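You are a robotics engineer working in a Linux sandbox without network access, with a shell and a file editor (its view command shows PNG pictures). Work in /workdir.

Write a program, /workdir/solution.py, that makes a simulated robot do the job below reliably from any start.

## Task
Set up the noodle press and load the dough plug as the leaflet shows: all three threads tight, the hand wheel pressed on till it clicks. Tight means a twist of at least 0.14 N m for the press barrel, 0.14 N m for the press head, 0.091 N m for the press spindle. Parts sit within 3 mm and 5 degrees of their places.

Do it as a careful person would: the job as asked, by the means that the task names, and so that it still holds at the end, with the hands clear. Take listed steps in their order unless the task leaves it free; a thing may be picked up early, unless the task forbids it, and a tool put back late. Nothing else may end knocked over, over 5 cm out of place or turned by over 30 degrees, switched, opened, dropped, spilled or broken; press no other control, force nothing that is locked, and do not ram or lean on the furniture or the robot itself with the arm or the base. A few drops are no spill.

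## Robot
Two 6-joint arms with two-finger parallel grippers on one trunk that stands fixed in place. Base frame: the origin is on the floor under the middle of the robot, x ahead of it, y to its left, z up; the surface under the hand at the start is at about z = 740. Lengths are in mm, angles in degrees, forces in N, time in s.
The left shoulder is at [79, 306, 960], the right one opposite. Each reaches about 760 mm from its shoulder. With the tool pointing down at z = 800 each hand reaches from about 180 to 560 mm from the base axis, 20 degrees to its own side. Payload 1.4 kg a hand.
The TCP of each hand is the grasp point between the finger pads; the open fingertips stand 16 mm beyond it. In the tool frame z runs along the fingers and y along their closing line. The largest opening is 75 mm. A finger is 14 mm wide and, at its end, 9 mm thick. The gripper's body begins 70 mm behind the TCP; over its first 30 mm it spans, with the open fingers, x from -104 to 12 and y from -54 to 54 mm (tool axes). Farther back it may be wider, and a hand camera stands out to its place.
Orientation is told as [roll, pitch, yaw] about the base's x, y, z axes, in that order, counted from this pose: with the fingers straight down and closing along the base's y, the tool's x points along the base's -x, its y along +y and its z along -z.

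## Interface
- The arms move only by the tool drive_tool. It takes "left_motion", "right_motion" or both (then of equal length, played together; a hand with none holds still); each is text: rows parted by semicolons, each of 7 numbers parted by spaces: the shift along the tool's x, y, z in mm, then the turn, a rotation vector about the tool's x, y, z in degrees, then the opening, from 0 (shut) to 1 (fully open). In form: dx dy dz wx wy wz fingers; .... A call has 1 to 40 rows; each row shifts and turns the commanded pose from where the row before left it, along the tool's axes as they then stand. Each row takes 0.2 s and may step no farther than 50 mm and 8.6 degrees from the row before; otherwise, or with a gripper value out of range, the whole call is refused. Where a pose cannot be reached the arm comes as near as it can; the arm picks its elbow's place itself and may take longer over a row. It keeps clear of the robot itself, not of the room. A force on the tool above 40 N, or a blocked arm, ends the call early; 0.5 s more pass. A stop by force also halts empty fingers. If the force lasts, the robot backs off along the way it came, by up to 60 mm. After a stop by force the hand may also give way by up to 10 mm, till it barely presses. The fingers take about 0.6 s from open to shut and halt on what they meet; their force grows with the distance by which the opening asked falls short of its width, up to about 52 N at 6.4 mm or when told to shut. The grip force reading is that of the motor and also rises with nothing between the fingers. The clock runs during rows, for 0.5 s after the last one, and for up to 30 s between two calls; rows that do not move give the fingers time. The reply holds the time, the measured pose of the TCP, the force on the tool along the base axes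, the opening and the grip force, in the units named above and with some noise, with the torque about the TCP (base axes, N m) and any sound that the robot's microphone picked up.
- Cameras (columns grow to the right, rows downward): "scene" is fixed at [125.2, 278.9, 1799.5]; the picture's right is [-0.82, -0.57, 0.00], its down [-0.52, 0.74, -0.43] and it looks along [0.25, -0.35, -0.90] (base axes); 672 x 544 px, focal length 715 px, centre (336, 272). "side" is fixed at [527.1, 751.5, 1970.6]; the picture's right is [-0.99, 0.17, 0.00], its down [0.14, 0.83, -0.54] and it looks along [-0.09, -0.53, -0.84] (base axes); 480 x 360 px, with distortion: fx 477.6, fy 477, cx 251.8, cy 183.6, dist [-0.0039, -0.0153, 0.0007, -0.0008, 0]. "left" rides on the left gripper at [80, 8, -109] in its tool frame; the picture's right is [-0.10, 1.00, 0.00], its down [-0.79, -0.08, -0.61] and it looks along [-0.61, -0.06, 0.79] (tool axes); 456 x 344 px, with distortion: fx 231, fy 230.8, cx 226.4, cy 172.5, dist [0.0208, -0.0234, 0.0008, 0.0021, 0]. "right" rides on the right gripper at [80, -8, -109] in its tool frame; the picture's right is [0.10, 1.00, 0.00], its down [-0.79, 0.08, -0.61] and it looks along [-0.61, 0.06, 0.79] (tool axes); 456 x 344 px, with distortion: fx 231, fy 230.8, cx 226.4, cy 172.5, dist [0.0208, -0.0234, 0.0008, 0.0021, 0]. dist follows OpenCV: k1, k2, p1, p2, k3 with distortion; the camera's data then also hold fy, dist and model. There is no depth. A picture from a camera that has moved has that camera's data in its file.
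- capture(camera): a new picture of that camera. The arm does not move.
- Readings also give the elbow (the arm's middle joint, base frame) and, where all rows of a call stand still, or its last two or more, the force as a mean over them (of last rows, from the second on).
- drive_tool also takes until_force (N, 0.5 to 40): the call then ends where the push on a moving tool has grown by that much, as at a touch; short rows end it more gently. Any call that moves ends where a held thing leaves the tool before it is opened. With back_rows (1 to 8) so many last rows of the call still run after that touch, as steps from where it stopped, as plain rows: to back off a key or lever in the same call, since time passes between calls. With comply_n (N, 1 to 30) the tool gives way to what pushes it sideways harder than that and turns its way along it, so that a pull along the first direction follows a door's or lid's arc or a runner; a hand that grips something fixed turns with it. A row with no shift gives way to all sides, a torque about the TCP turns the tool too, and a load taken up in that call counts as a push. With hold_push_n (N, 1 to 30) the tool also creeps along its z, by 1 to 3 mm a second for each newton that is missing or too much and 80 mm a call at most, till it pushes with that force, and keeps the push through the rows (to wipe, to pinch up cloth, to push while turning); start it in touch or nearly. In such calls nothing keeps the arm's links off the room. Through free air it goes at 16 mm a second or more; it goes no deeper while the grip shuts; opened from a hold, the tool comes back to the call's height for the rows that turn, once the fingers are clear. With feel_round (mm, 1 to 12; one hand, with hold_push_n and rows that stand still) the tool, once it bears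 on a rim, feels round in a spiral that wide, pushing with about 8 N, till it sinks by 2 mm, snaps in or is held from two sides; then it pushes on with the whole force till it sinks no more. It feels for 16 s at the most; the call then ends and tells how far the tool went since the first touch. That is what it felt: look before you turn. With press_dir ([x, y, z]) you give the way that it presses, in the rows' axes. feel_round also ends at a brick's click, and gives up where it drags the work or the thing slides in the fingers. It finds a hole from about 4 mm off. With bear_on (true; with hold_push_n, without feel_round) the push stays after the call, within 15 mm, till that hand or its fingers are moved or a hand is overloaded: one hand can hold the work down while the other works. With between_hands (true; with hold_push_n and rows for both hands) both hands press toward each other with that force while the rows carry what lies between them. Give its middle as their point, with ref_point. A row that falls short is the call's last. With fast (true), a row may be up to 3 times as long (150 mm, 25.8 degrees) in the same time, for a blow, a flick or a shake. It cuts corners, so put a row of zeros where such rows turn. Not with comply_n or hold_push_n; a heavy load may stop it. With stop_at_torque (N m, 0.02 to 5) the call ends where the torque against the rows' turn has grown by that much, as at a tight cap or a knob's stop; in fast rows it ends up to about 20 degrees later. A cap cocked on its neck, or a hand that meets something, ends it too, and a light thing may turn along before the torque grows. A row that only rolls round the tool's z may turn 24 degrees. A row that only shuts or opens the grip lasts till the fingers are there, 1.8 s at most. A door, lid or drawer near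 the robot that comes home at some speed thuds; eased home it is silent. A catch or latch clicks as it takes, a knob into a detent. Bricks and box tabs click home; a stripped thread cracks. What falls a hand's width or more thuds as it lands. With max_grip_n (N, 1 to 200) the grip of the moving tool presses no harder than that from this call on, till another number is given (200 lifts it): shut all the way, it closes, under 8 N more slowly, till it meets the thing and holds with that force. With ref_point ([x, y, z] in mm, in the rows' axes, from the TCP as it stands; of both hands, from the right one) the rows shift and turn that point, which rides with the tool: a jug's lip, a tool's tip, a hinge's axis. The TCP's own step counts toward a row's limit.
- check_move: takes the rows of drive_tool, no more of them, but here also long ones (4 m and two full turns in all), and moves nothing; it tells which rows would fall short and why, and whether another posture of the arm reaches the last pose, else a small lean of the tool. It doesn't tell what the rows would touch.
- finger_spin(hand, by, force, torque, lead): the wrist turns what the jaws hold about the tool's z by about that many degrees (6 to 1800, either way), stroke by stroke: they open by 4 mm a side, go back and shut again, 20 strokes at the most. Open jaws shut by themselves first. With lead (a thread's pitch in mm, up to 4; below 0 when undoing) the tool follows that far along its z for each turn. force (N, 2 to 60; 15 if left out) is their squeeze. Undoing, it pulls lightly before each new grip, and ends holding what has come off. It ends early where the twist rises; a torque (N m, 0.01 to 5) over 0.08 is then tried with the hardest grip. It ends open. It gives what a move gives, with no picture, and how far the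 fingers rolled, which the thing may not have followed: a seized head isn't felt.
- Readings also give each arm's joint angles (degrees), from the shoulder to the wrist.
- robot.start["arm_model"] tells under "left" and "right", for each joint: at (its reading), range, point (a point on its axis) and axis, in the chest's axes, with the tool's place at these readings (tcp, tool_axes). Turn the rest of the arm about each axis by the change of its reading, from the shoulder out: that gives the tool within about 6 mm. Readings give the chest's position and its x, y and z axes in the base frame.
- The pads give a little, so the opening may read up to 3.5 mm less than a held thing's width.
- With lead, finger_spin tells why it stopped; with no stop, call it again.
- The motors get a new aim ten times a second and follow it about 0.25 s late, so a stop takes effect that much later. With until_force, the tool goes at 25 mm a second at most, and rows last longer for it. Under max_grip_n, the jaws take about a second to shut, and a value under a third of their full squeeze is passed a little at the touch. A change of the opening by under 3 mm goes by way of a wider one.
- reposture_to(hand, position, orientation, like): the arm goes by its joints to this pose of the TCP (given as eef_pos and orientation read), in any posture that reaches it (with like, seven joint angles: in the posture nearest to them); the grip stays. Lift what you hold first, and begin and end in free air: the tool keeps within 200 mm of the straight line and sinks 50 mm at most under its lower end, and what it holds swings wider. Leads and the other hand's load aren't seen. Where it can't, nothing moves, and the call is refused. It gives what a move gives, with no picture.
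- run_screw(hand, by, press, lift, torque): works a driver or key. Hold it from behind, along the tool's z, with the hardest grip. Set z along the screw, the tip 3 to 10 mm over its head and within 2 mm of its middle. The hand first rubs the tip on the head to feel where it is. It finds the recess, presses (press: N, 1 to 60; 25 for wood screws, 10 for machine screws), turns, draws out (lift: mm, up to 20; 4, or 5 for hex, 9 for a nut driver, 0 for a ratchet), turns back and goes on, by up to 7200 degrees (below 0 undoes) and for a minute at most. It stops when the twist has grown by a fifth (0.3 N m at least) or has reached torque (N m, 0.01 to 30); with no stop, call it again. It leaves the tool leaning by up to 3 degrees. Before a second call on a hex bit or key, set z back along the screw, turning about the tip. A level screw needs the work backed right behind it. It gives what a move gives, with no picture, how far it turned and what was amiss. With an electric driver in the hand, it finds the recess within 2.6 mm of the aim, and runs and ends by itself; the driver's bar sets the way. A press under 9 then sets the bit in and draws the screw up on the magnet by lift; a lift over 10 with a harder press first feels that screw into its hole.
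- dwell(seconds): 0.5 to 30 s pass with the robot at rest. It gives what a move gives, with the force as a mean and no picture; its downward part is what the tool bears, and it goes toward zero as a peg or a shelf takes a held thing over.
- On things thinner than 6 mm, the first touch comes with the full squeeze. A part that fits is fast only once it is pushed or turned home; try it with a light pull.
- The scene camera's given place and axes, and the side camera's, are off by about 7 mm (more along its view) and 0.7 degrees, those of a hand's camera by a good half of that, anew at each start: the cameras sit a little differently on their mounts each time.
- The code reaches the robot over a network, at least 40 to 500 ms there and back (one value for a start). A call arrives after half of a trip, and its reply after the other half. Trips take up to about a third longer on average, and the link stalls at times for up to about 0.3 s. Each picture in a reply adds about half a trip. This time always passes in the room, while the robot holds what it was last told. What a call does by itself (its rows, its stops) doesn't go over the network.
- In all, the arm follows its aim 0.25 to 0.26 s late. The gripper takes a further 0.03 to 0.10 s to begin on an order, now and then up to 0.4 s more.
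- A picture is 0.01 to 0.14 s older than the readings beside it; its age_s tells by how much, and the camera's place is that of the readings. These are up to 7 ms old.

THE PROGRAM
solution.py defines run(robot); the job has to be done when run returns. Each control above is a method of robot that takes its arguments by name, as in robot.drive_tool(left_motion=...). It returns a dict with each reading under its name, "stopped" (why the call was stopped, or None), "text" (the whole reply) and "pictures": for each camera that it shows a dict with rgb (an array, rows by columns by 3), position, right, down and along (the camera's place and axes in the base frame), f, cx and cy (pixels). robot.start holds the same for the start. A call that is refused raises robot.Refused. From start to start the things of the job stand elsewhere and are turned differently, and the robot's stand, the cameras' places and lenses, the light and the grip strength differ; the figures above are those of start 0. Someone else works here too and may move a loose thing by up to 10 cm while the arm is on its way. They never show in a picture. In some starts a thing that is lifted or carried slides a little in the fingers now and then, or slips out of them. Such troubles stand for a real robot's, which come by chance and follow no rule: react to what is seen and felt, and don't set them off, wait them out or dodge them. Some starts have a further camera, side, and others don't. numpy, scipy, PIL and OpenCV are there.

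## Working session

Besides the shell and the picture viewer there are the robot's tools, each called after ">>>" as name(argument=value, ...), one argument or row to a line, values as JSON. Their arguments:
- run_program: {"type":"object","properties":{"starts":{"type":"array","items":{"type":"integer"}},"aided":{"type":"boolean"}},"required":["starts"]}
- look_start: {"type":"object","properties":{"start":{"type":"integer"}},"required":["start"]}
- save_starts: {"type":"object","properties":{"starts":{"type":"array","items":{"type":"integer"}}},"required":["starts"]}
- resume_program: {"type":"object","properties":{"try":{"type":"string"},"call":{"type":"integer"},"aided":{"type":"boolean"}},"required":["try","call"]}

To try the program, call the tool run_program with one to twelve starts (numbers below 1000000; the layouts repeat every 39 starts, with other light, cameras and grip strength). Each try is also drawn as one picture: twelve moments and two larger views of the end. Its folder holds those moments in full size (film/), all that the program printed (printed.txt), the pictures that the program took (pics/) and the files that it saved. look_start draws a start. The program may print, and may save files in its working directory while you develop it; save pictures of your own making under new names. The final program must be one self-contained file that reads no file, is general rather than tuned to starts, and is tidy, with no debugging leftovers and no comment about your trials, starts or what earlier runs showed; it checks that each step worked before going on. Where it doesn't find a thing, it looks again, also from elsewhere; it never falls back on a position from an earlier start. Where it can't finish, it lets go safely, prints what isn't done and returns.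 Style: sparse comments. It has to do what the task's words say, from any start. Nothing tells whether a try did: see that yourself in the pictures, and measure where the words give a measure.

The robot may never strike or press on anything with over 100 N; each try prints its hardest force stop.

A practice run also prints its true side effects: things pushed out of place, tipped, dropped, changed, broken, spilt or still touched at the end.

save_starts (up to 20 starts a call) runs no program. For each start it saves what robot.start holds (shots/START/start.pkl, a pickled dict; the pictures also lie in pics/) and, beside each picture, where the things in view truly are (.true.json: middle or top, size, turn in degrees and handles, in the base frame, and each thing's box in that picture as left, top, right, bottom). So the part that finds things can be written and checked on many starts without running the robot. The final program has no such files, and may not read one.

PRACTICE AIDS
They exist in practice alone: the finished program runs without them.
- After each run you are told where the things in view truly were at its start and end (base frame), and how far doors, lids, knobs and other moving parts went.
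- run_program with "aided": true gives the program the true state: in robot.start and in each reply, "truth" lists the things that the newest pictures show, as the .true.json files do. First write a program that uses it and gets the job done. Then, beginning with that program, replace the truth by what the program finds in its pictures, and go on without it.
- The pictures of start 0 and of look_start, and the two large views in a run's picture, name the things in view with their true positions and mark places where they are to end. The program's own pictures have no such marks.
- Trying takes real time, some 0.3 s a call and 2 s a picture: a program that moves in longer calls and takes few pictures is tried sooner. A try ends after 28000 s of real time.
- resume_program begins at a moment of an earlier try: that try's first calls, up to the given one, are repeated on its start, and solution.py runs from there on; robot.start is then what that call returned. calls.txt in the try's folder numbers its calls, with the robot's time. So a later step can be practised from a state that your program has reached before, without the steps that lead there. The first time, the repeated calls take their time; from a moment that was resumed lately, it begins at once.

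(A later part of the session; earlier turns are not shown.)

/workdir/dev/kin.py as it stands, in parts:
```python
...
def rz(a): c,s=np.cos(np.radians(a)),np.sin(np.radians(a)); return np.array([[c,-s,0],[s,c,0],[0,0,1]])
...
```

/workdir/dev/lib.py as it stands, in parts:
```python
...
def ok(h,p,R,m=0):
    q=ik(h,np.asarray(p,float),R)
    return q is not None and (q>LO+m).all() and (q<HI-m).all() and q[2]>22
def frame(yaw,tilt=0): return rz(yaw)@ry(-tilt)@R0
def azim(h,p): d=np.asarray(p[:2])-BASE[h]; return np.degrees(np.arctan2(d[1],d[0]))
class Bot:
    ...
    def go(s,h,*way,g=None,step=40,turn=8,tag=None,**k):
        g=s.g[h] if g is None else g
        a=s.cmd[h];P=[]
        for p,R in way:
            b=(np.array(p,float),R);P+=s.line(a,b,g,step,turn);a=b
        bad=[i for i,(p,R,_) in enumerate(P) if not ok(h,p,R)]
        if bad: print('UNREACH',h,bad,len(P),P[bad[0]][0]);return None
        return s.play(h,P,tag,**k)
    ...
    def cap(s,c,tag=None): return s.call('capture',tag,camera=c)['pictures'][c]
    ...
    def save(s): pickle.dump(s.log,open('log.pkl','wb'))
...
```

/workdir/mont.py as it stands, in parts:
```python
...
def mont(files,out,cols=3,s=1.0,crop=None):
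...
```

>>> run_program(
  starts=[1,3,12,19],
  aided=true,
)

```text
start 1: the program ran to its end; ended at 262 s after 156 calls; force stops 0; side effects: none; picture: runs/006_start1/film.png
truly, at the start (base frame, mm): press foot middle [336.0, 0.0, 756.0], turned -99.0 degrees; noodle dish middle [314.0, 160.0, 754.0], turned -90.0 degrees; press leg middle [537.0, 281.0, 790.0], turned -100.0 degrees; press leg middle [528.0, 232.0, 790.0], turned -100.0 degrees; press leg middle [519.0, 183.0, 790.0], turned -100.0 degrees; press cradle middle [378.0, 311.0, 748.0], turned 74.0 degrees; noodle die middle [307.0, -153.0, 749.0], turned -157.0 degrees; dough plug middle [357.0, -266.0, 760.0], turned 3.0 degrees; piston middle [289.0, -254.0, 755.0], turned -133.0 degrees; press barrel middle [497.0, 19.0, 778.0], turned 111.0 degrees; press head middle [566.0, -267.0, 757.0], turned -175.0 degrees; press spindle middle [236.0, 156.0, 767.0], turned -124.0 degrees; hand wheel middle [459.0, -199.0, 753.0], turned 160.0 degrees; pin rack middle [523.0, 208.0, 753.0], turned -100.0 degrees; dough saucer middle [314.0, -380.0, 747.0], turned -90.0 degrees; leaflet middle [692.0, 12.0, 873.0], turned -90.0 degrees
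truly, at the end (base frame, mm): press foot middle [336.0, 0.0, 756.0], turned -99.0 degrees; noodle dish middle [314.0, 160.0, 754.0], turned -90.0 degrees; press leg middle [537.0, 281.0, 790.0], turned -100.0 degrees; press leg middle [528.0, 232.0, 790.0], turned -100.0 degrees; press leg middle [519.0, 183.0, 790.0], turned -100.0 degrees; press cradle middle [378.0, 311.0, 748.0], turned 74.0 degrees; noodle die middle [307.0, -153.0, 749.0], turned -157.0 degrees; dough plug middle [357.0, -266.0, 760.0], turned 3.0 degrees; piston middle [289.0, -254.0, 755.0], turned -133.0 degrees; press barrel middle [497.0, 19.0, 778.0], turned 111.0 degrees; press head middle [566.0, -267.0, 757.0], turned -175.0 degrees; press spindle middle [236.0, 156.0, 767.0], turned -124.0 degrees; hand wheel middle [459.0, -199.0, 753.0], turned 160.0 degrees; dough saucer middle [314.0, -380.0, 747.0], turned -90.0 degrees; pot cap middle [384.0, 555.0, 745.0], turned -90.0 degrees; thumb nut middle [489.0, 560.0, 748.0], turned -90.0 degrees

start 3: the program ran to its end; ended at 208 s after 156 calls; force stops 0; side effects: none; picture: runs/006_start3/film.png
truly, at the start (base frame, mm): press foot middle [300.0, -40.0, 756.0], turned 88.0 degrees; noodle dish middle [294.0, 192.0, 754.0], turned 100.0 degrees; press leg middle [470.0, 243.0, 790.0], turned -99.0 degrees; press leg middle [462.0, 194.0, 790.0], turned -99.0 degrees; press leg middle [454.0, 145.0, 790.0], turned -99.0 degrees; press cradle middle [295.0, 343.0, 748.0], turned 20.0 degrees; noodle die middle [448.0, 25.0, 749.0], turned 106.0 degrees; dough plug middle [381.0, -448.0, 760.0], turned -166.0 degrees; piston middle [356.0, -297.0, 755.0], turned -99.0 degrees; press barrel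 middle [473.0, -350.0, 778.0], turned -48.0 degrees; press head middle [452.0, -129.0, 757.0], turned 126.0 degrees; press spindle middle [351.0, 97.0, 767.0], turned 127.0 degrees; hand wheel middle [324.0, -179.0, 753.0], turned 81.0 degrees; pin rack middle [458.0, 169.0, 753.0], turned -99.0 degrees; dough saucer middle [264.0, -430.0, 747.0], turned -90.0 degrees; leaflet middle [616.0, -20.0, 873.0], turned -90.0 degrees
truly, at the end (base frame, mm): press foot middle [300.0, -40.0, 756.0], turned 88.0 degrees; noodle dish middle [294.0, 192.0, 754.0], turned 100.0 degrees; press leg middle [470.0, 243.0, 790.0], turned -99.0 degrees; press leg middle [462.0, 194.0, 790.0], turned -99.0 degrees; press leg middle [454.0, 145.0, 790.0], turned -99.0 degrees; press cradle middle [295.0, 343.0, 748.0], turned 20.0 degrees; noodle die middle [448.0, 25.0, 749.0], turned 106.0 degrees; dough plug middle [381.0, -448.0, 760.0], turned -166.0 degrees; piston middle [356.0, -297.0, 755.0], turned -99.0 degrees; press barrel middle [473.0, -350.0, 778.0], turned -48.0 degrees; press head middle [452.0, -129.0, 757.0], turned 126.0 degrees; press spindle middle [351.0, 97.0, 767.0], turned 127.0 degrees; hand wheel middle [324.0, -179.0, 753.0], turned 81.0 degrees; dough saucer middle [264.0, -430.0, 747.0], turned -90.0 degrees; chilli paste pot middle [244.0, 505.0, 753.0], turned -90.0 degrees; pot cap middle [334.0, 505.0, 745.0], turned -90.0 degrees

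start 12: the program ran to its end; ended at 231 s after 156 calls; force stops 0; side effects: none; picture: runs/006_start12/film.png
truly, at the start (base frame, mm): press foot middle [323.0, -31.0, 756.0], turned -91.0 degrees; noodle dish middle [396.0, 149.0, 754.0], turned 93.0 degrees; press leg middle [509.0, 350.0, 790.0], turned -97.0 degrees; press leg middle [503.0, 300.0, 790.0], turned -97.0 degrees; press leg middle [497.0, 250.0, 790.0], turned -97.0 degrees; press cradle middle [333.0, 302.0, 748.0], turned 32.0 degrees; noodle die middle [277.0, -160.0, 749.0], turned 101.0 degrees; dough plug middle [312.0, -459.0, 760.0], turned 26.0 degrees; piston middle [318.0, -243.0, 755.0], turned 144.0 degrees; press barrel middle [480.0, 10.0, 778.0], turned 7.0 degrees; press head middle [488.0, -143.0, 757.0], turned -133.0 degrees; press spindle middle [516.0, 88.0, 767.0], turned -10.0 degrees; hand wheel middle [499.0, -331.0, 753.0], turned -81.0 degrees; chilli paste pot middle [294.0, 555.0, 753.0], turned -90.0 degrees; pot cap middle [384.0, 555.0, 745.0], turned -90.0 degrees; dough saucer middle [379.0, -441.0, 747.0], turned -124.0 degrees
truly, at the end (base frame, mm): press foot middle [323.0, -31.0, 756.0], turned -91.0 degrees; noodle dish middle [396.0, 149.0, 754.0], turned 93.0 degrees; press leg middle [509.0, 350.0, 790.0], turned -97.0 degrees; press leg middle [503.0, 300.0, 790.0], turned -97.0 degrees; press leg middle [497.0, 250.0, 790.0], turned -97.0 degrees; press cradle middle [333.0, 302.0, 748.0], turned 32.0 degrees; noodle die middle [277.0, -160.0, 749.0], turned 101.0 degrees; dough plug middle [312.0, -459.0, 760.0], turned 26.0 degrees; piston middle [318.0, -243.0, 755.0], turned 144.0 degrees; press barrel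 middle [480.0, 10.0, 778.0], turned 7.0 degrees; press head middle [488.0, -143.0, 757.0], turned -133.0 degrees; press spindle middle [516.0, 88.0, 767.0], turned -10.0 degrees; hand wheel middle [499.0, -331.0, 753.0], turned -81.0 degrees; chilli paste pot middle [294.0, 555.0, 753.0], turned -90.0 degrees; dough saucer middle [379.0, -441.0, 747.0], turned -124.0 degrees; pot cap middle [384.0, 555.0, 745.0], turned -90.0 degrees

start 19: the program ran to its end; ended at 211 s after 156 calls; force stops 0; side effects: none; picture: runs/006_start19/film.png
truly, at the start (base frame, mm): press foot middle [322.0, -137.0, 756.0], turned -92.0 degrees; noodle dish middle [275.0, 30.0, 754.0], turned -21.0 degrees; press leg middle [457.0, 208.0, 790.0], turned -91.0 degrees; press leg middle [456.0, 158.0, 790.0], turned -91.0 degrees; press leg middle [455.0, 108.0, 790.0], turned -91.0 degrees; press cradle middle [317.0, 238.0, 748.0], turned -86.0 degrees; noodle die middle [247.0, -298.0, 749.0], turned -150.0 degrees; dough plug middle [216.0, -381.0, 760.0], turned 160.0 degrees; piston middle [458.0, -138.0, 755.0], turned 57.0 degrees; press barrel middle [470.0, -50.0, 778.0], turned 163.0 degrees; press head middle [413.0, -409.0, 757.0], turned -116.0 degrees; press spindle middle [215.0, 159.0, 767.0], turned 150.0 degrees; hand wheel middle [482.0, -228.0, 753.0], turned 77.0 degrees; chilli paste pot middle [244.0, 455.0, 753.0], turned -90.0 degrees; pot cap middle [334.0, 455.0, 745.0], turned -90.0 degrees; thumb nut middle [439.0, 460.0, 748.0], turned -90.0 degrees
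truly, at the end (base frame, mm): press foot middle [322.0, -137.0, 756.0], turned -92.0 degrees; noodle dish middle [275.0, 30.0, 754.0], turned -21.0 degrees; press leg middle [457.0, 208.0, 790.0], turned -91.0 degrees; press leg middle [456.0, 158.0, 790.0], turned -91.0 degrees; press leg middle [455.0, 108.0, 790.0], turned -91.0 degrees; press cradle middle [317.0, 238.0, 748.0], turned -86.0 degrees; noodle die middle [247.0, -298.0, 749.0], turned -150.0 degrees; dough plug middle [216.0, -381.0, 760.0], turned 160.0 degrees; piston middle [458.0, -138.0, 755.0], turned 57.0 degrees; press barrel middle [470.0, -50.0, 778.0], turned 163.0 degrees; press head middle [413.0, -409.0, 757.0], turned -116.0 degrees; press spindle middle [215.0, 159.0, 767.0], turned 150.0 degrees; hand wheel middle [482.0, -228.0, 753.0], turned 77.0 degrees; chilli paste pot middle [244.0, 455.0, 753.0], turned -90.0 degrees; dough saucer middle [264.0, -480.0, 747.0], turned -90.0 degrees; pin rack middle [455.0, 133.0, 753.0], turned -91.0 degrees
```

```bash
cd /workdir; cat > solution.py <<'E'
import sys;sys.path.insert(0,'/workdir/dev')
from lib import *
def run(robot):
    b=Bot(robot)
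    try: main(b)
    finally: b.save()
def main(b):
    T=list(b.truth)
    def thing(n): return [t for t in T if t['name']==n][0]
    def look(h,name,views):
        t=thing(name);c=np.array(t['centre'])
        for yaw,tilt,back,up in views:
            R=frame(azim(h,c)+yaw,tilt)
            d=rz(azim(h,c)+yaw)@[1,0,0]
            cam=c-d*back+[0,0,up]
            p=cam-R@[80,0,-109]
            p[2]=max(p[2],t['foot_top_z'][1]+28)
            if not ok(h,p,R): print('skip',name,yaw,tilt);continue
            hi=lambda x:np.array([x[0],x[1],max(x[2],880)])
            if b.go(h,(hi(b.cmd[h][0]),b.cmd[h][1]),(hi(p),R),(p,R)) is None: continue
            b.cap(h,name);print(b.n,name,yaw,tilt)
    b.go('left',([250,420,960],frame(0)))
    V=[(0,0,70,110),(0,20,90,60),(60,0,70,110),(-60,0,70,110),(0,-20,30,100)]
    for n in('press barrel','press head','hand wheel','piston','noodle die','dough plug'): look('right',n,V)
    b.go('right',(b.cmd['right'][0]+[0,0,80],b.cmd['right'][1]),([250,-420,960],frame(0)))
    for n in('press spindle','press cradle','noodle dish','press foot','press leg'): look('left',n,V)
E
```

```text
(no output)
```

>>> run_program(
  starts=[3,10],
  aided=true,
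)

```text
start 3: the program ran to its end; ended at 160 s after 92 calls; force stops 0; side effects: none; picture: runs/007_start3/film.png
truly, at the start (base frame, mm): press foot middle [300.0, -40.0, 756.0], turned 88.0 degrees; noodle dish middle [294.0, 192.0, 754.0], turned 100.0 degrees; press leg middle [470.0, 243.0, 790.0], turned -99.0 degrees; press leg middle [462.0, 194.0, 790.0], turned -99.0 degrees; press leg middle [454.0, 145.0, 790.0], turned -99.0 degrees; press cradle middle [295.0, 343.0, 748.0], turned 20.0 degrees; noodle die middle [448.0, 25.0, 749.0], turned 106.0 degrees; dough plug middle [381.0, -448.0, 760.0], turned -166.0 degrees; piston middle [356.0, -297.0, 755.0], turned -99.0 degrees; press barrel middle [473.0, -350.0, 778.0], turned -48.0 degrees; press head middle [452.0, -129.0, 757.0], turned 126.0 degrees; press spindle middle [351.0, 97.0, 767.0], turned 127.0 degrees; hand wheel middle [324.0, -179.0, 753.0], turned 81.0 degrees; pin rack middle [458.0, 169.0, 753.0], turned -99.0 degrees; dough saucer middle [264.0, -430.0, 747.0], turned -90.0 degrees; leaflet middle [616.0, -20.0, 873.0], turned -90.0 degrees
truly, at the end (base frame, mm): press foot middle [300.0, -40.0, 756.0], turned 88.0 degrees; noodle dish middle [294.0, 192.0, 754.0], turned 100.0 degrees; press leg middle [470.0, 243.0, 790.0], turned -99.0 degrees; press leg middle [462.0, 194.0, 790.0], turned -99.0 degrees; press leg middle [454.0, 145.0, 790.0], turned -99.0 degrees; press cradle middle [295.0, 343.0, 748.0], turned 20.0 degrees; noodle die middle [448.0, 25.0, 749.0], turned 106.0 degrees; dough plug middle [381.0, -448.0, 760.0], turned -166.0 degrees; piston middle [356.0, -297.0, 755.0], turned -99.0 degrees; press barrel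 middle [473.0, -350.0, 778.0], turned -48.0 degrees; press head middle [452.0, -129.0, 757.0], turned 126.0 degrees; press spindle middle [351.0, 97.0, 767.0], turned 127.0 degrees; hand wheel middle [324.0, -179.0, 753.0], turned 81.0 degrees; pin rack middle [458.0, 169.0, 753.0], turned -99.0 degrees; dough saucer middle [264.0, -430.0, 747.0], turned -90.0 degrees; leaflet middle [616.0, -20.0, 873.0], turned -90.0 degrees
3 press barrel 0 0
5 press barrel 0 20
7 press barrel 60 0
9 press barrel -60 0
skip press barrel 0 -20
11 press head 0 0
13 press head 0 20
15 press head 60 0
17 press head -60 0
skip press head 0 -20
19 hand wheel 0 0
21 hand wheel 0 20
23 hand wheel 60 0
25 hand wheel -60 0
27 hand wheel 0 -20
29 piston 0 0
31 piston 0 20
33 piston 60 0
35 piston -60 0
37 piston 0 -20
skip noodle die 0 0
39 noodle die 0 20
skip noodle die 60 0
skip noodle die -60 0
skip noodle die 0 -20
41 dough plug 0 0
43 dough plug 0 20
45 dough plug 60 0
47 dough plug -60 0
UNREACH right [9] 12 [ 388.17 -451.31  880.  ]
50 press spindle 0 0
52 press spindle 0 20
54 press spindle 60 0
56 press spindle -60 0
UNREACH left [9] 12 [357.48  92.48 880.  ]
58 press cradle 0 0
60 press cradle 0 20
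62 press cradle 60 0
64 press cradle -60 0
66 press cradle 0 -20
68 noodle dish 0 0
70 noodle dish 0 20
72 noodle dish 60 0
74 noodle dish -60 0
76 noodle dish 0 -20
78 press foot 0 0
80 press foot 0 20
82 press foot 60 0
84 press foot -60 0
skip press foot 0 -20
86 press leg 0 0
88 press leg 0 20
90 press leg 60 0
92 press leg -60 0
skip press leg 0 -20

start 10: the program ran to its end; ended at 178 s after 94 calls; force stops 0; side effects: none; picture: runs/007_start10/film.png
truly, at the start (base frame, mm): press foot middle [283.0, -118.0, 756.0], turned -92.0 degrees; noodle dish middle [314.0, 119.0, 754.0], turned 99.0 degrees; press leg middle [431.0, 269.0, 790.0], turned -82.0 degrees; press leg middle [438.0, 220.0, 790.0], turned -82.0 degrees; press leg middle [446.0, 170.0, 790.0], turned -82.0 degrees; press cradle middle [245.0, 348.0, 748.0], turned 1.0 degrees; noodle die middle [452.0, -161.0, 749.0], turned 129.0 degrees; dough plug middle [477.0, -309.0, 760.0], turned 161.0 degrees; piston middle [351.0, -267.0, 755.0], turned -42.0 degrees; press barrel middle [461.0, -439.0, 778.0], turned -100.0 degrees; press head middle [293.0, -355.0, 757.0], turned 169.0 degrees; press spindle middle [361.0, 29.0, 767.0], turned 109.0 degrees; hand wheel middle [426.0, -60.0, 753.0], turned -171.0 degrees; chilli paste pot middle [244.0, 455.0, 753.0], turned -90.0 degrees; pot cap middle [334.0, 455.0, 745.0], turned -90.0 degrees; thumb nut middle [439.0, 460.0, 748.0], turned -90.0 degrees
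truly, at the end (base frame, mm): press foot middle [283.0, -118.0, 756.0], turned -92.0 degrees; noodle dish middle [314.0, 119.0, 754.0], turned 99.0 degrees; press leg middle [431.0, 269.0, 790.0], turned -82.0 degrees; press leg middle [438.0, 220.0, 790.0], turned -82.0 degrees; press leg middle [446.0, 170.0, 790.0], turned -82.0 degrees; press cradle middle [245.0, 348.0, 748.0], turned 1.0 degrees; noodle die middle [452.0, -161.0, 749.0], turned 129.0 degrees; dough plug middle [477.0, -309.0, 760.0], turned 161.0 degrees; piston middle [351.0, -267.0, 755.0], turned -42.0 degrees; press barrel middle [461.0, -439.0, 778.0], turned -100.0 degrees; press head middle [293.0, -355.0, 757.0], turned 169.0 degrees; press spindle middle [361.0, 29.0, 767.0], turned 109.0 degrees; hand wheel middle [426.0, -60.0, 753.0], turned -171.0 degrees; pin rack middle [442.0, 195.0, 753.0], turned -82.0 degrees; dough saucer middle [264.0, -480.0, 747.0], turned -90.0 degrees; thumb nut middle [439.0, 460.0, 748.0], turned -90.0 degrees
3 press barrel 0 0
5 press barrel 0 20
7 press barrel 60 0
9 press barrel -60 0
skip press barrel 0 -20
11 press head 0 0
13 press head 0 20
15 press head 60 0
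17 press head -60 0
19 press head 0 -20
21 hand wheel 0 0
23 hand wheel 0 20
25 hand wheel 60 0
27 hand wheel -60 0
skip hand wheel 0 -20
29 piston 0 0
31 piston 0 20
33 piston 60 0
35 piston -60 0
37 piston 0 -20
39 noodle die 0 0
41 noodle die 0 20
43 noodle die 60 0
45 noodle die -60 0
skip noodle die 0 -20
47 dough plug 0 0
49 dough plug 0 20
51 dough plug 60 0
53 dough plug -60 0
skip dough plug 0 -20
56 press spindle 0 0
58 press spindle 0 20
60 press spindle 60 0
62 press spindle -60 0
skip press spindle 0 -20
64 press cradle 0 0
66 press cradle 0 20
68 press cradle 60 0
70 press cradle -60 0
72 press cradle 0 -20
74 noodle dish 0 0
76 noodle dish 0 20
78 noodle dish 60 0
80 noodle dish -60 0
82 noodle dish 0 -20
UNREACH left [8, 9, 10, 11] 13 [292.38 -92.36 880.  ]
84 press foot 0 20
86 press foot 60 0
UNREACH left [3, 4, 5, 6, 7, 8, 9, 10, 11, 12, 13, 14, 15] 21 [ 291.08 -119.35  880.  ]
skip press foot 0 -20
88 press leg 0 0
90 press leg 0 20
92 press leg 60 0
94 press leg -60 0
skip press leg 0 -20
```

```bash
cd /workdir; cat runs/007_start3/printed.txt | tr '\n' ';'
```

```text
3 press barrel 0 0;5 press barrel 0 20;7 press barrel 60 0;9 press barrel -60 0;skip press barrel 0 -20;11 press head 0 0;13 press head 0 20;15 press head 60 0;17 press head -60 0;skip press head 0 -20;19 hand wheel 0 0;21 hand wheel 0 20;23 hand wheel 60 0;25 hand wheel -60 0;27 hand wheel 0 -20;29 piston 0 0;31 piston 0 20;33 piston 60 0;35 piston -60 0;37 piston 0 -20;skip noodle die 0 0;39 noodle die 0 20;skip noodle die 60 0;skip noodle die -60 0;skip noodle die 0 -20;41 dough plug 0 0;43 dough plug 0 20;45 dough plug 60 0;47 dough plug -60 0;UNREACH right [9] 12 [ 388.17 -451.31  880.  ];50 press spindle 0 0;52 press spindle 0 20;54 press spindle 60 0;56 press spindle -60 0;UNREACH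 left [9] 12 [357.48  92.48 880.  ];58 press cradle 0 0;60 press cradle 0 20;62 press cradle 60 0;64 press cradle -60 0;66 press cradle 0 -20;68 noodle dish 0 0;70 noodle dish 0 20;72 noodle dish 60 0;74 noodle dish -60 0;76 noodle dish 0 -20;78 press foot 0 0;80 press foot 0 20;82 press foot 60 0;84 press foot -60 0;skip press foot 0 -20;86 press leg 0 0;88 press leg 0 20;90 press leg 60 0;92 press leg -60 0;skip press leg 0 -20;
```

```bash
cd /workdir; cat > dev/data.py <<'E'
import pickle,json,cv2,numpy as np,glob
def pics(run):
    L=pickle.load(open(f'{run}/log.pkl','rb'));out=[]
    for l in L:
        if l['name']=='capture':
            c=l['k']['camera'];p=dict(l['r']['pictures'][c])
            p['file']=f"{run}/pics/{l['n']:03d}_{c}.png";p['hand']=c;p['tag']=l['tag'];p['last']=l['last'];p['truth']=l['r'].get('truth');p['n']=l['n']
            out.append(p)
    return out
def load(p):
    p=dict(p);p['rgb']=cv2.imread(p['file'])[:,:,::-1].copy();return p
E
cat > tmp/t.py <<'E'
import sys;sys.path.insert(0,'dev');sys.path.insert(0,'.')
from data import *;from mont import mont
def crop(p,half=60,s=3):
    t=[t for t in p['truth'] if t['name']==p['tag']][0]
    d=np.array(t['centre'])-p['position'];z=d@p['along']
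    u,v=int(p['f']*(d@p['right'])/z+p['cx']),int(p['f']*(d@p['down'])/z+p['cy'])
    im=np.pad(cv2.imread(p['file']),((200,200),(200,200),(0,0)))
    im=im[v+200-half:v+200+half,u+200-half:u+200+half][::-1,::-1]
    im=(255*(im/255)**.7).astype(np.uint8)
    return cv2.resize(im,(380,380),interpolation=cv2.INTER_CUBIC)
A=pics('runs/007_start3');B=pics('runs/007_start10')
out=[]
for n,half in(('press spindle',55),('hand wheel',60),('press head',70),('piston',55),('press barrel',100)):
    out+=[crop(p,half) for p in [p for p in A if p['tag']==n][:3]+[p for p in B if p['tag']==n][:2]]
mont(out,'tmp/m.png',5)
out=[]
for n,half in(('press cradle',80),('noodle dish',95),('press leg',90),('dough plug',55),('noodle die',55)):
    out+=[crop(p,half) for p in ([p for p in A if p['tag']==n][:3]+[p for p in B if p['tag']==n])[:5]]
mont(out,'tmp/m1.png',5)
E
python3 tmp/t.py
```

```text
[ WARN:0@0.030] global loadsave.cpp:275 findDecoder imread_('runs/007_start3/pics/050_left.png'): can't open/read file: check file path/integrity
Traceback (most recent call last):
  File "/workdir/tmp/t.py", line 14, in <module>
    out+=[crop(p,half) for p in [p for p in A if p['tag']==n][:3]+[p for p in B if p['tag']==n][:2]]
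          ~~~~^^^^^^^^
  File "/workdir/tmp/t.py", line 7, in crop
    im=np.pad(cv2.imread(p['file']),((200,200),(200,200),(0,0)))
ValueError: operands could not be broadcast together with remapped shapes [original->remapped]: (3,2)  and requested shape (0,2)
```

View /workdir/tmp/m.png

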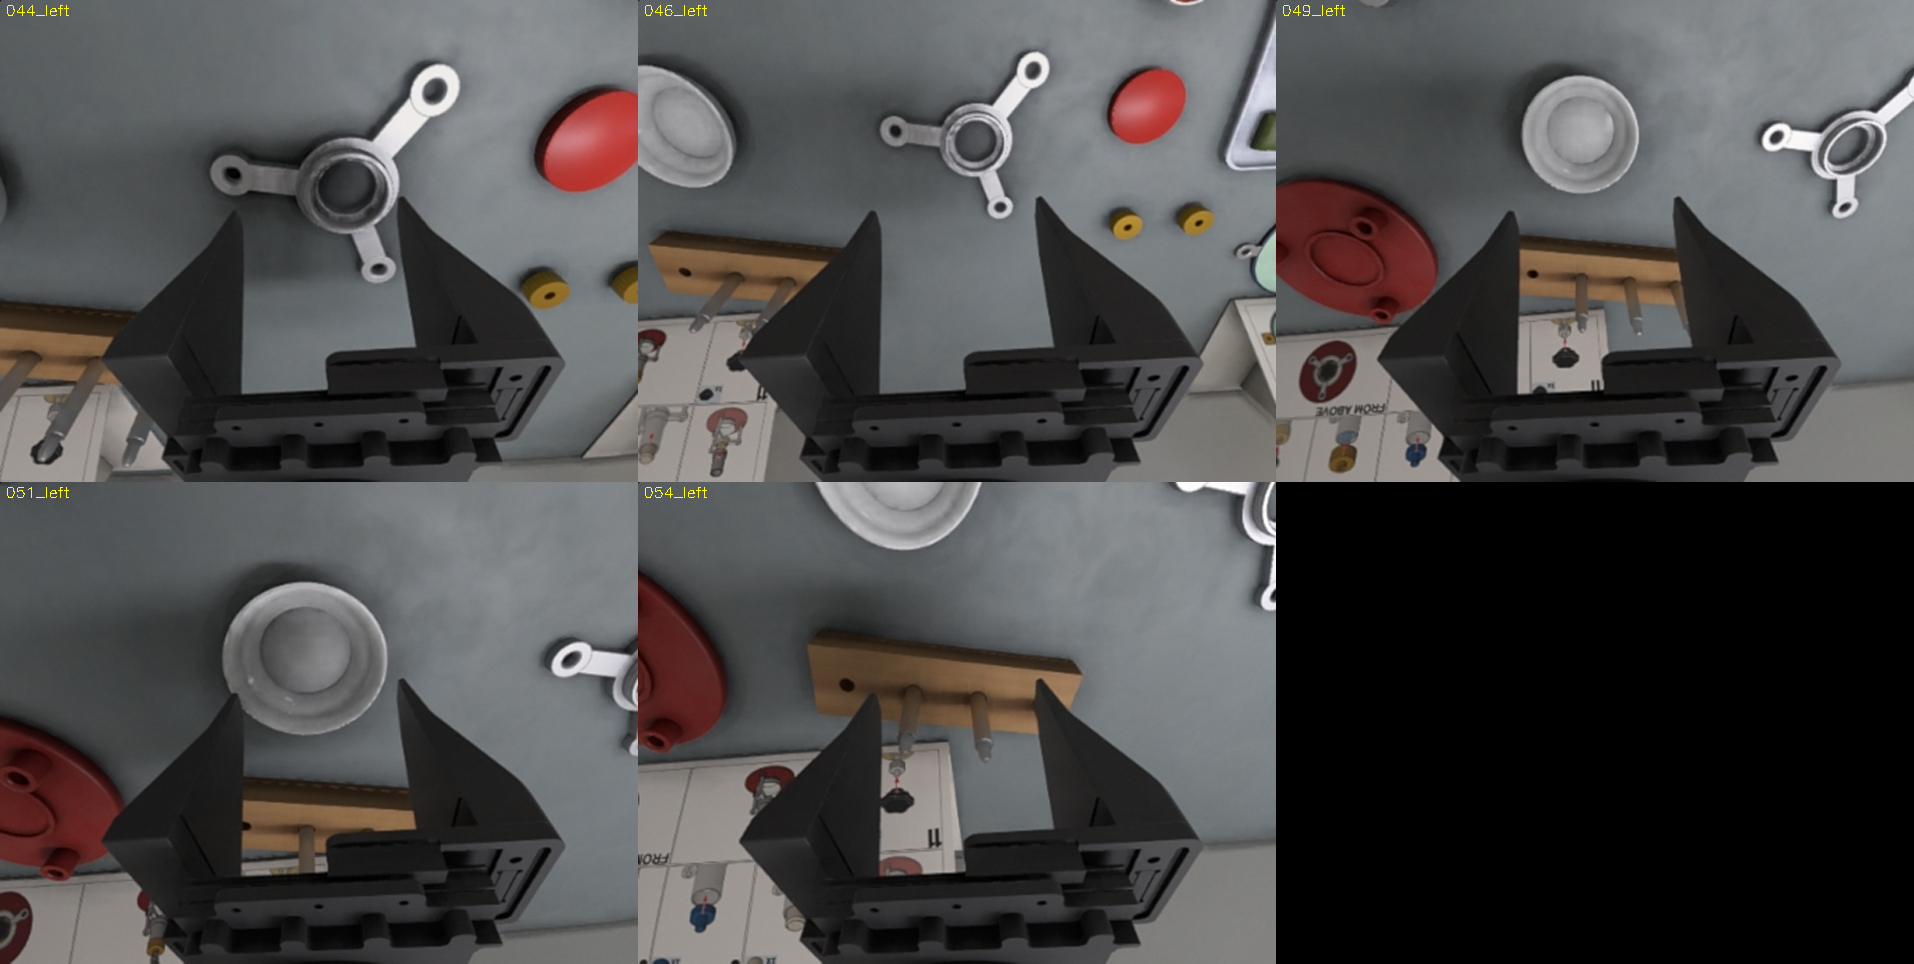

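View /workdir/tmp/m1.png

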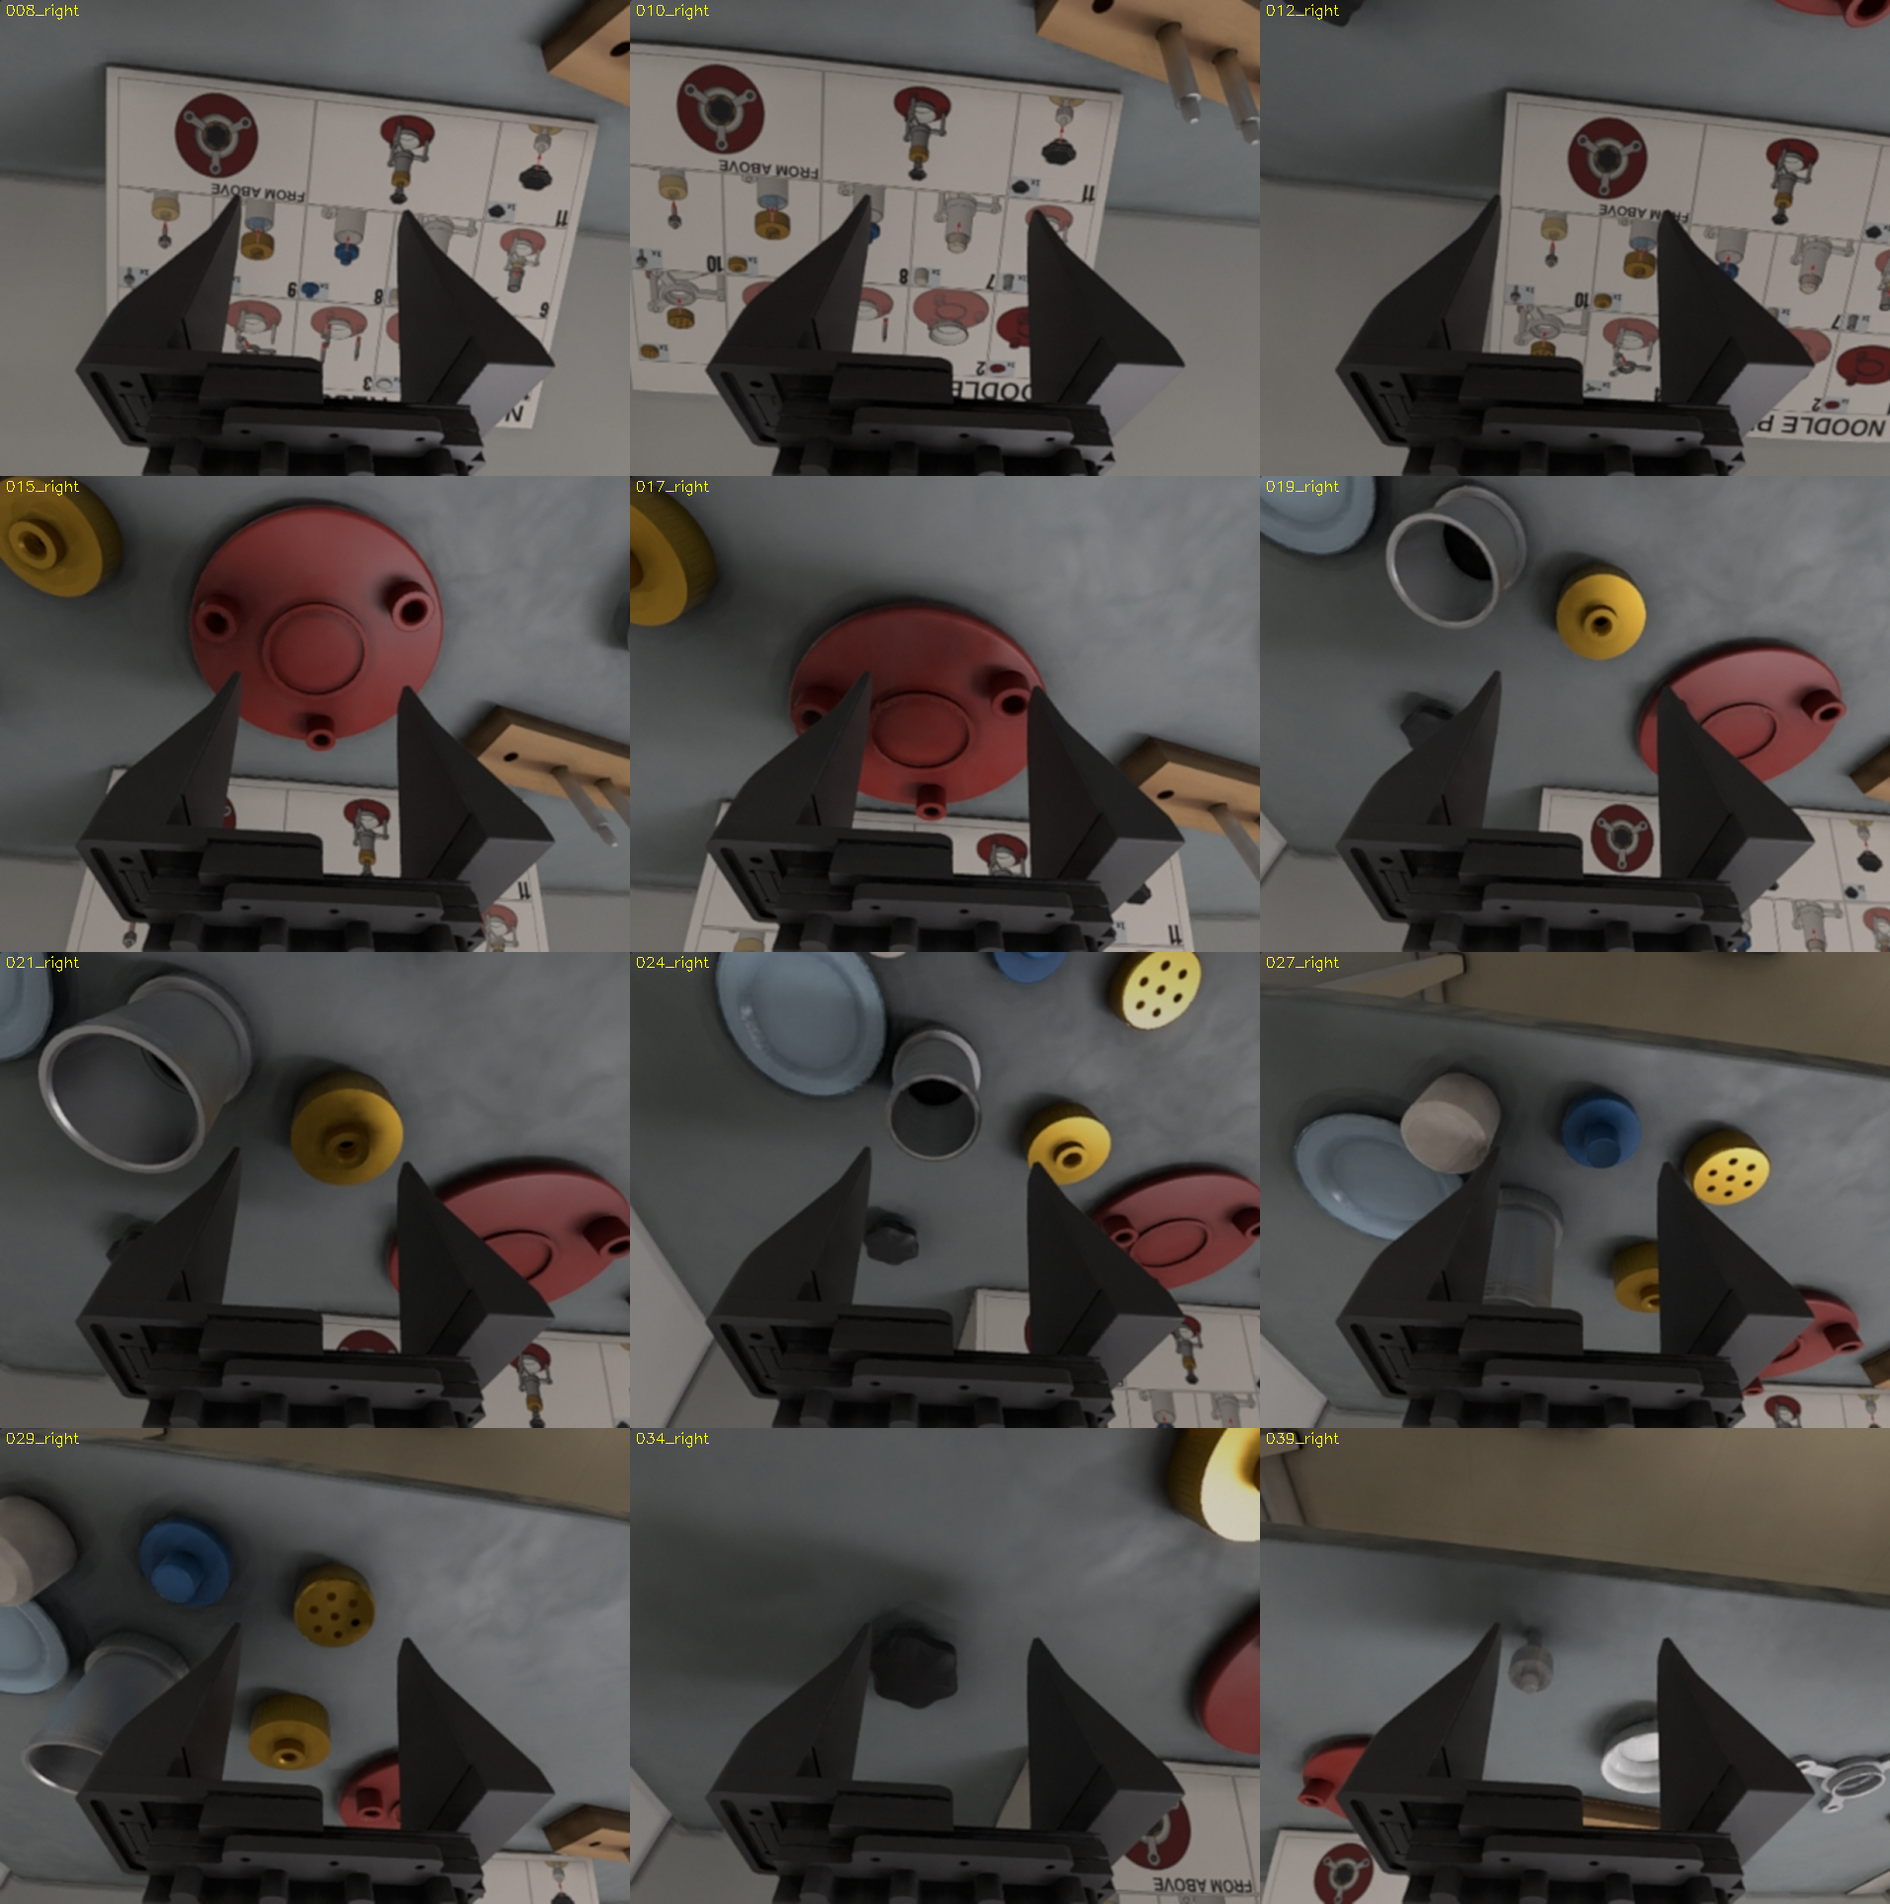

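```bash
cd /workdir; rm tmp/m*.png; ls runs/007_start3/pics | grep png | tr '\n' ' '; echo; ls runs/006_start3/pics | grep png | tr '\n' ' '; du -sh runs; df -h . | tail -1
```

```text
000_left.png 000_right.png 000_scene.png 000_side.png 003_right.png 006_right.png 008_right.png 011_right.png 013_right.png 016_right.png 018_right.png 021_right.png 023_right.png 026_right.png 028_right.png 031_right.png 033_right.png 036_right.png 038_right.png 041_right.png 044_right.png 046_right.png 049_right.png 051_right.png 054_right.png 056_right.png 059_right.png 063_left.png 065_left.png 068_left.png 070_left.png 073_left.png 075_left.png 078_left.png 080_left.png 083_left.png 085_left.png 087_left.png 090_left.png 092_left.png 095_left.png 097_left.png 099_left.png 102_left.png 104_left.png 107_left.png 109_left.png 111_left.png 114_left.png 
000_left.png 000_right.png 000_scene.png 000_side.png 018_right.png 020_right.png 022_right.png 025_right.png 027_right.png 029_right.png 032_right.png 034_right.png 036_right.png 039_right.png 041_right.png 043_right.png 046_right.png 048_right.png 050_right.png 053_right.png 055_right.png 057_right.png 060_right.png 062_right.png 065_right.png 067_right.png 069_right.png 072_right.png 074_right.png 077_right.png 079_right.png 082_right.png 084_right.png 087_right.png 089_right.png 091_right.png 094_right.png 096_right.png 099_right.png 101_right.png 103_right.png 106_right.png 108_right.png 111_right.png 113_right.png 118_left.png 120_left.png 122_left.png 124_left.png 126_left.png 129_left.png 131_left.png 134_left.png 136_left.png 138_left.png 140_left.png 143_left.png 145_left.png 147_left.png 149_left.png 152_left.png 154_left.png 157_left.png 159_left.png 161_left.png 164_left.png 166_left.png 168_left.png 170_left.png 172_left.png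 175_left.png 177_left.png 179_left.png 181_left.png 183_scene.png 134M	runs
/dev/vda        252G  1.7G   80G   2% /
```

```bash
cd /workdir; cat > dev/data.py <<'E'
import pickle,json,cv2,numpy as np,glob,os
def pics(run):
    L=pickle.load(open(f'{run}/log.pkl','rb'));out=[]
    F=sorted([f for f in glob.glob(f'{run}/pics/*.png') if not os.path.basename(f).startswith('000')],key=lambda f:int(os.path.basename(f).split('_')[0]))
    C=[l for l in L if l['name']=='capture'];assert len(F)==len(C),(len(F),len(C))
    for l,f in zip(C,F):
        c=l['k']['camera'];p=dict(l['r']['pictures'][c]);assert c in f
        p['file']=f;p['hand']=c;p['tag']=l['tag'];p['last']=l['last'];p['truth']=l['r'].get('truth');p['n']=l['n']
        out.append(p)
    return out
def load(p):
    p=dict(p);p['rgb']=cv2.imread(p['file'])[:,:,::-1].copy();return p
E
sed -i 's/(380,380)/(300,300)/' tmp/t.py; python3 tmp/t.py && ls tmp/m*.png
```

```text
tmp/m.png
tmp/m1.png
```

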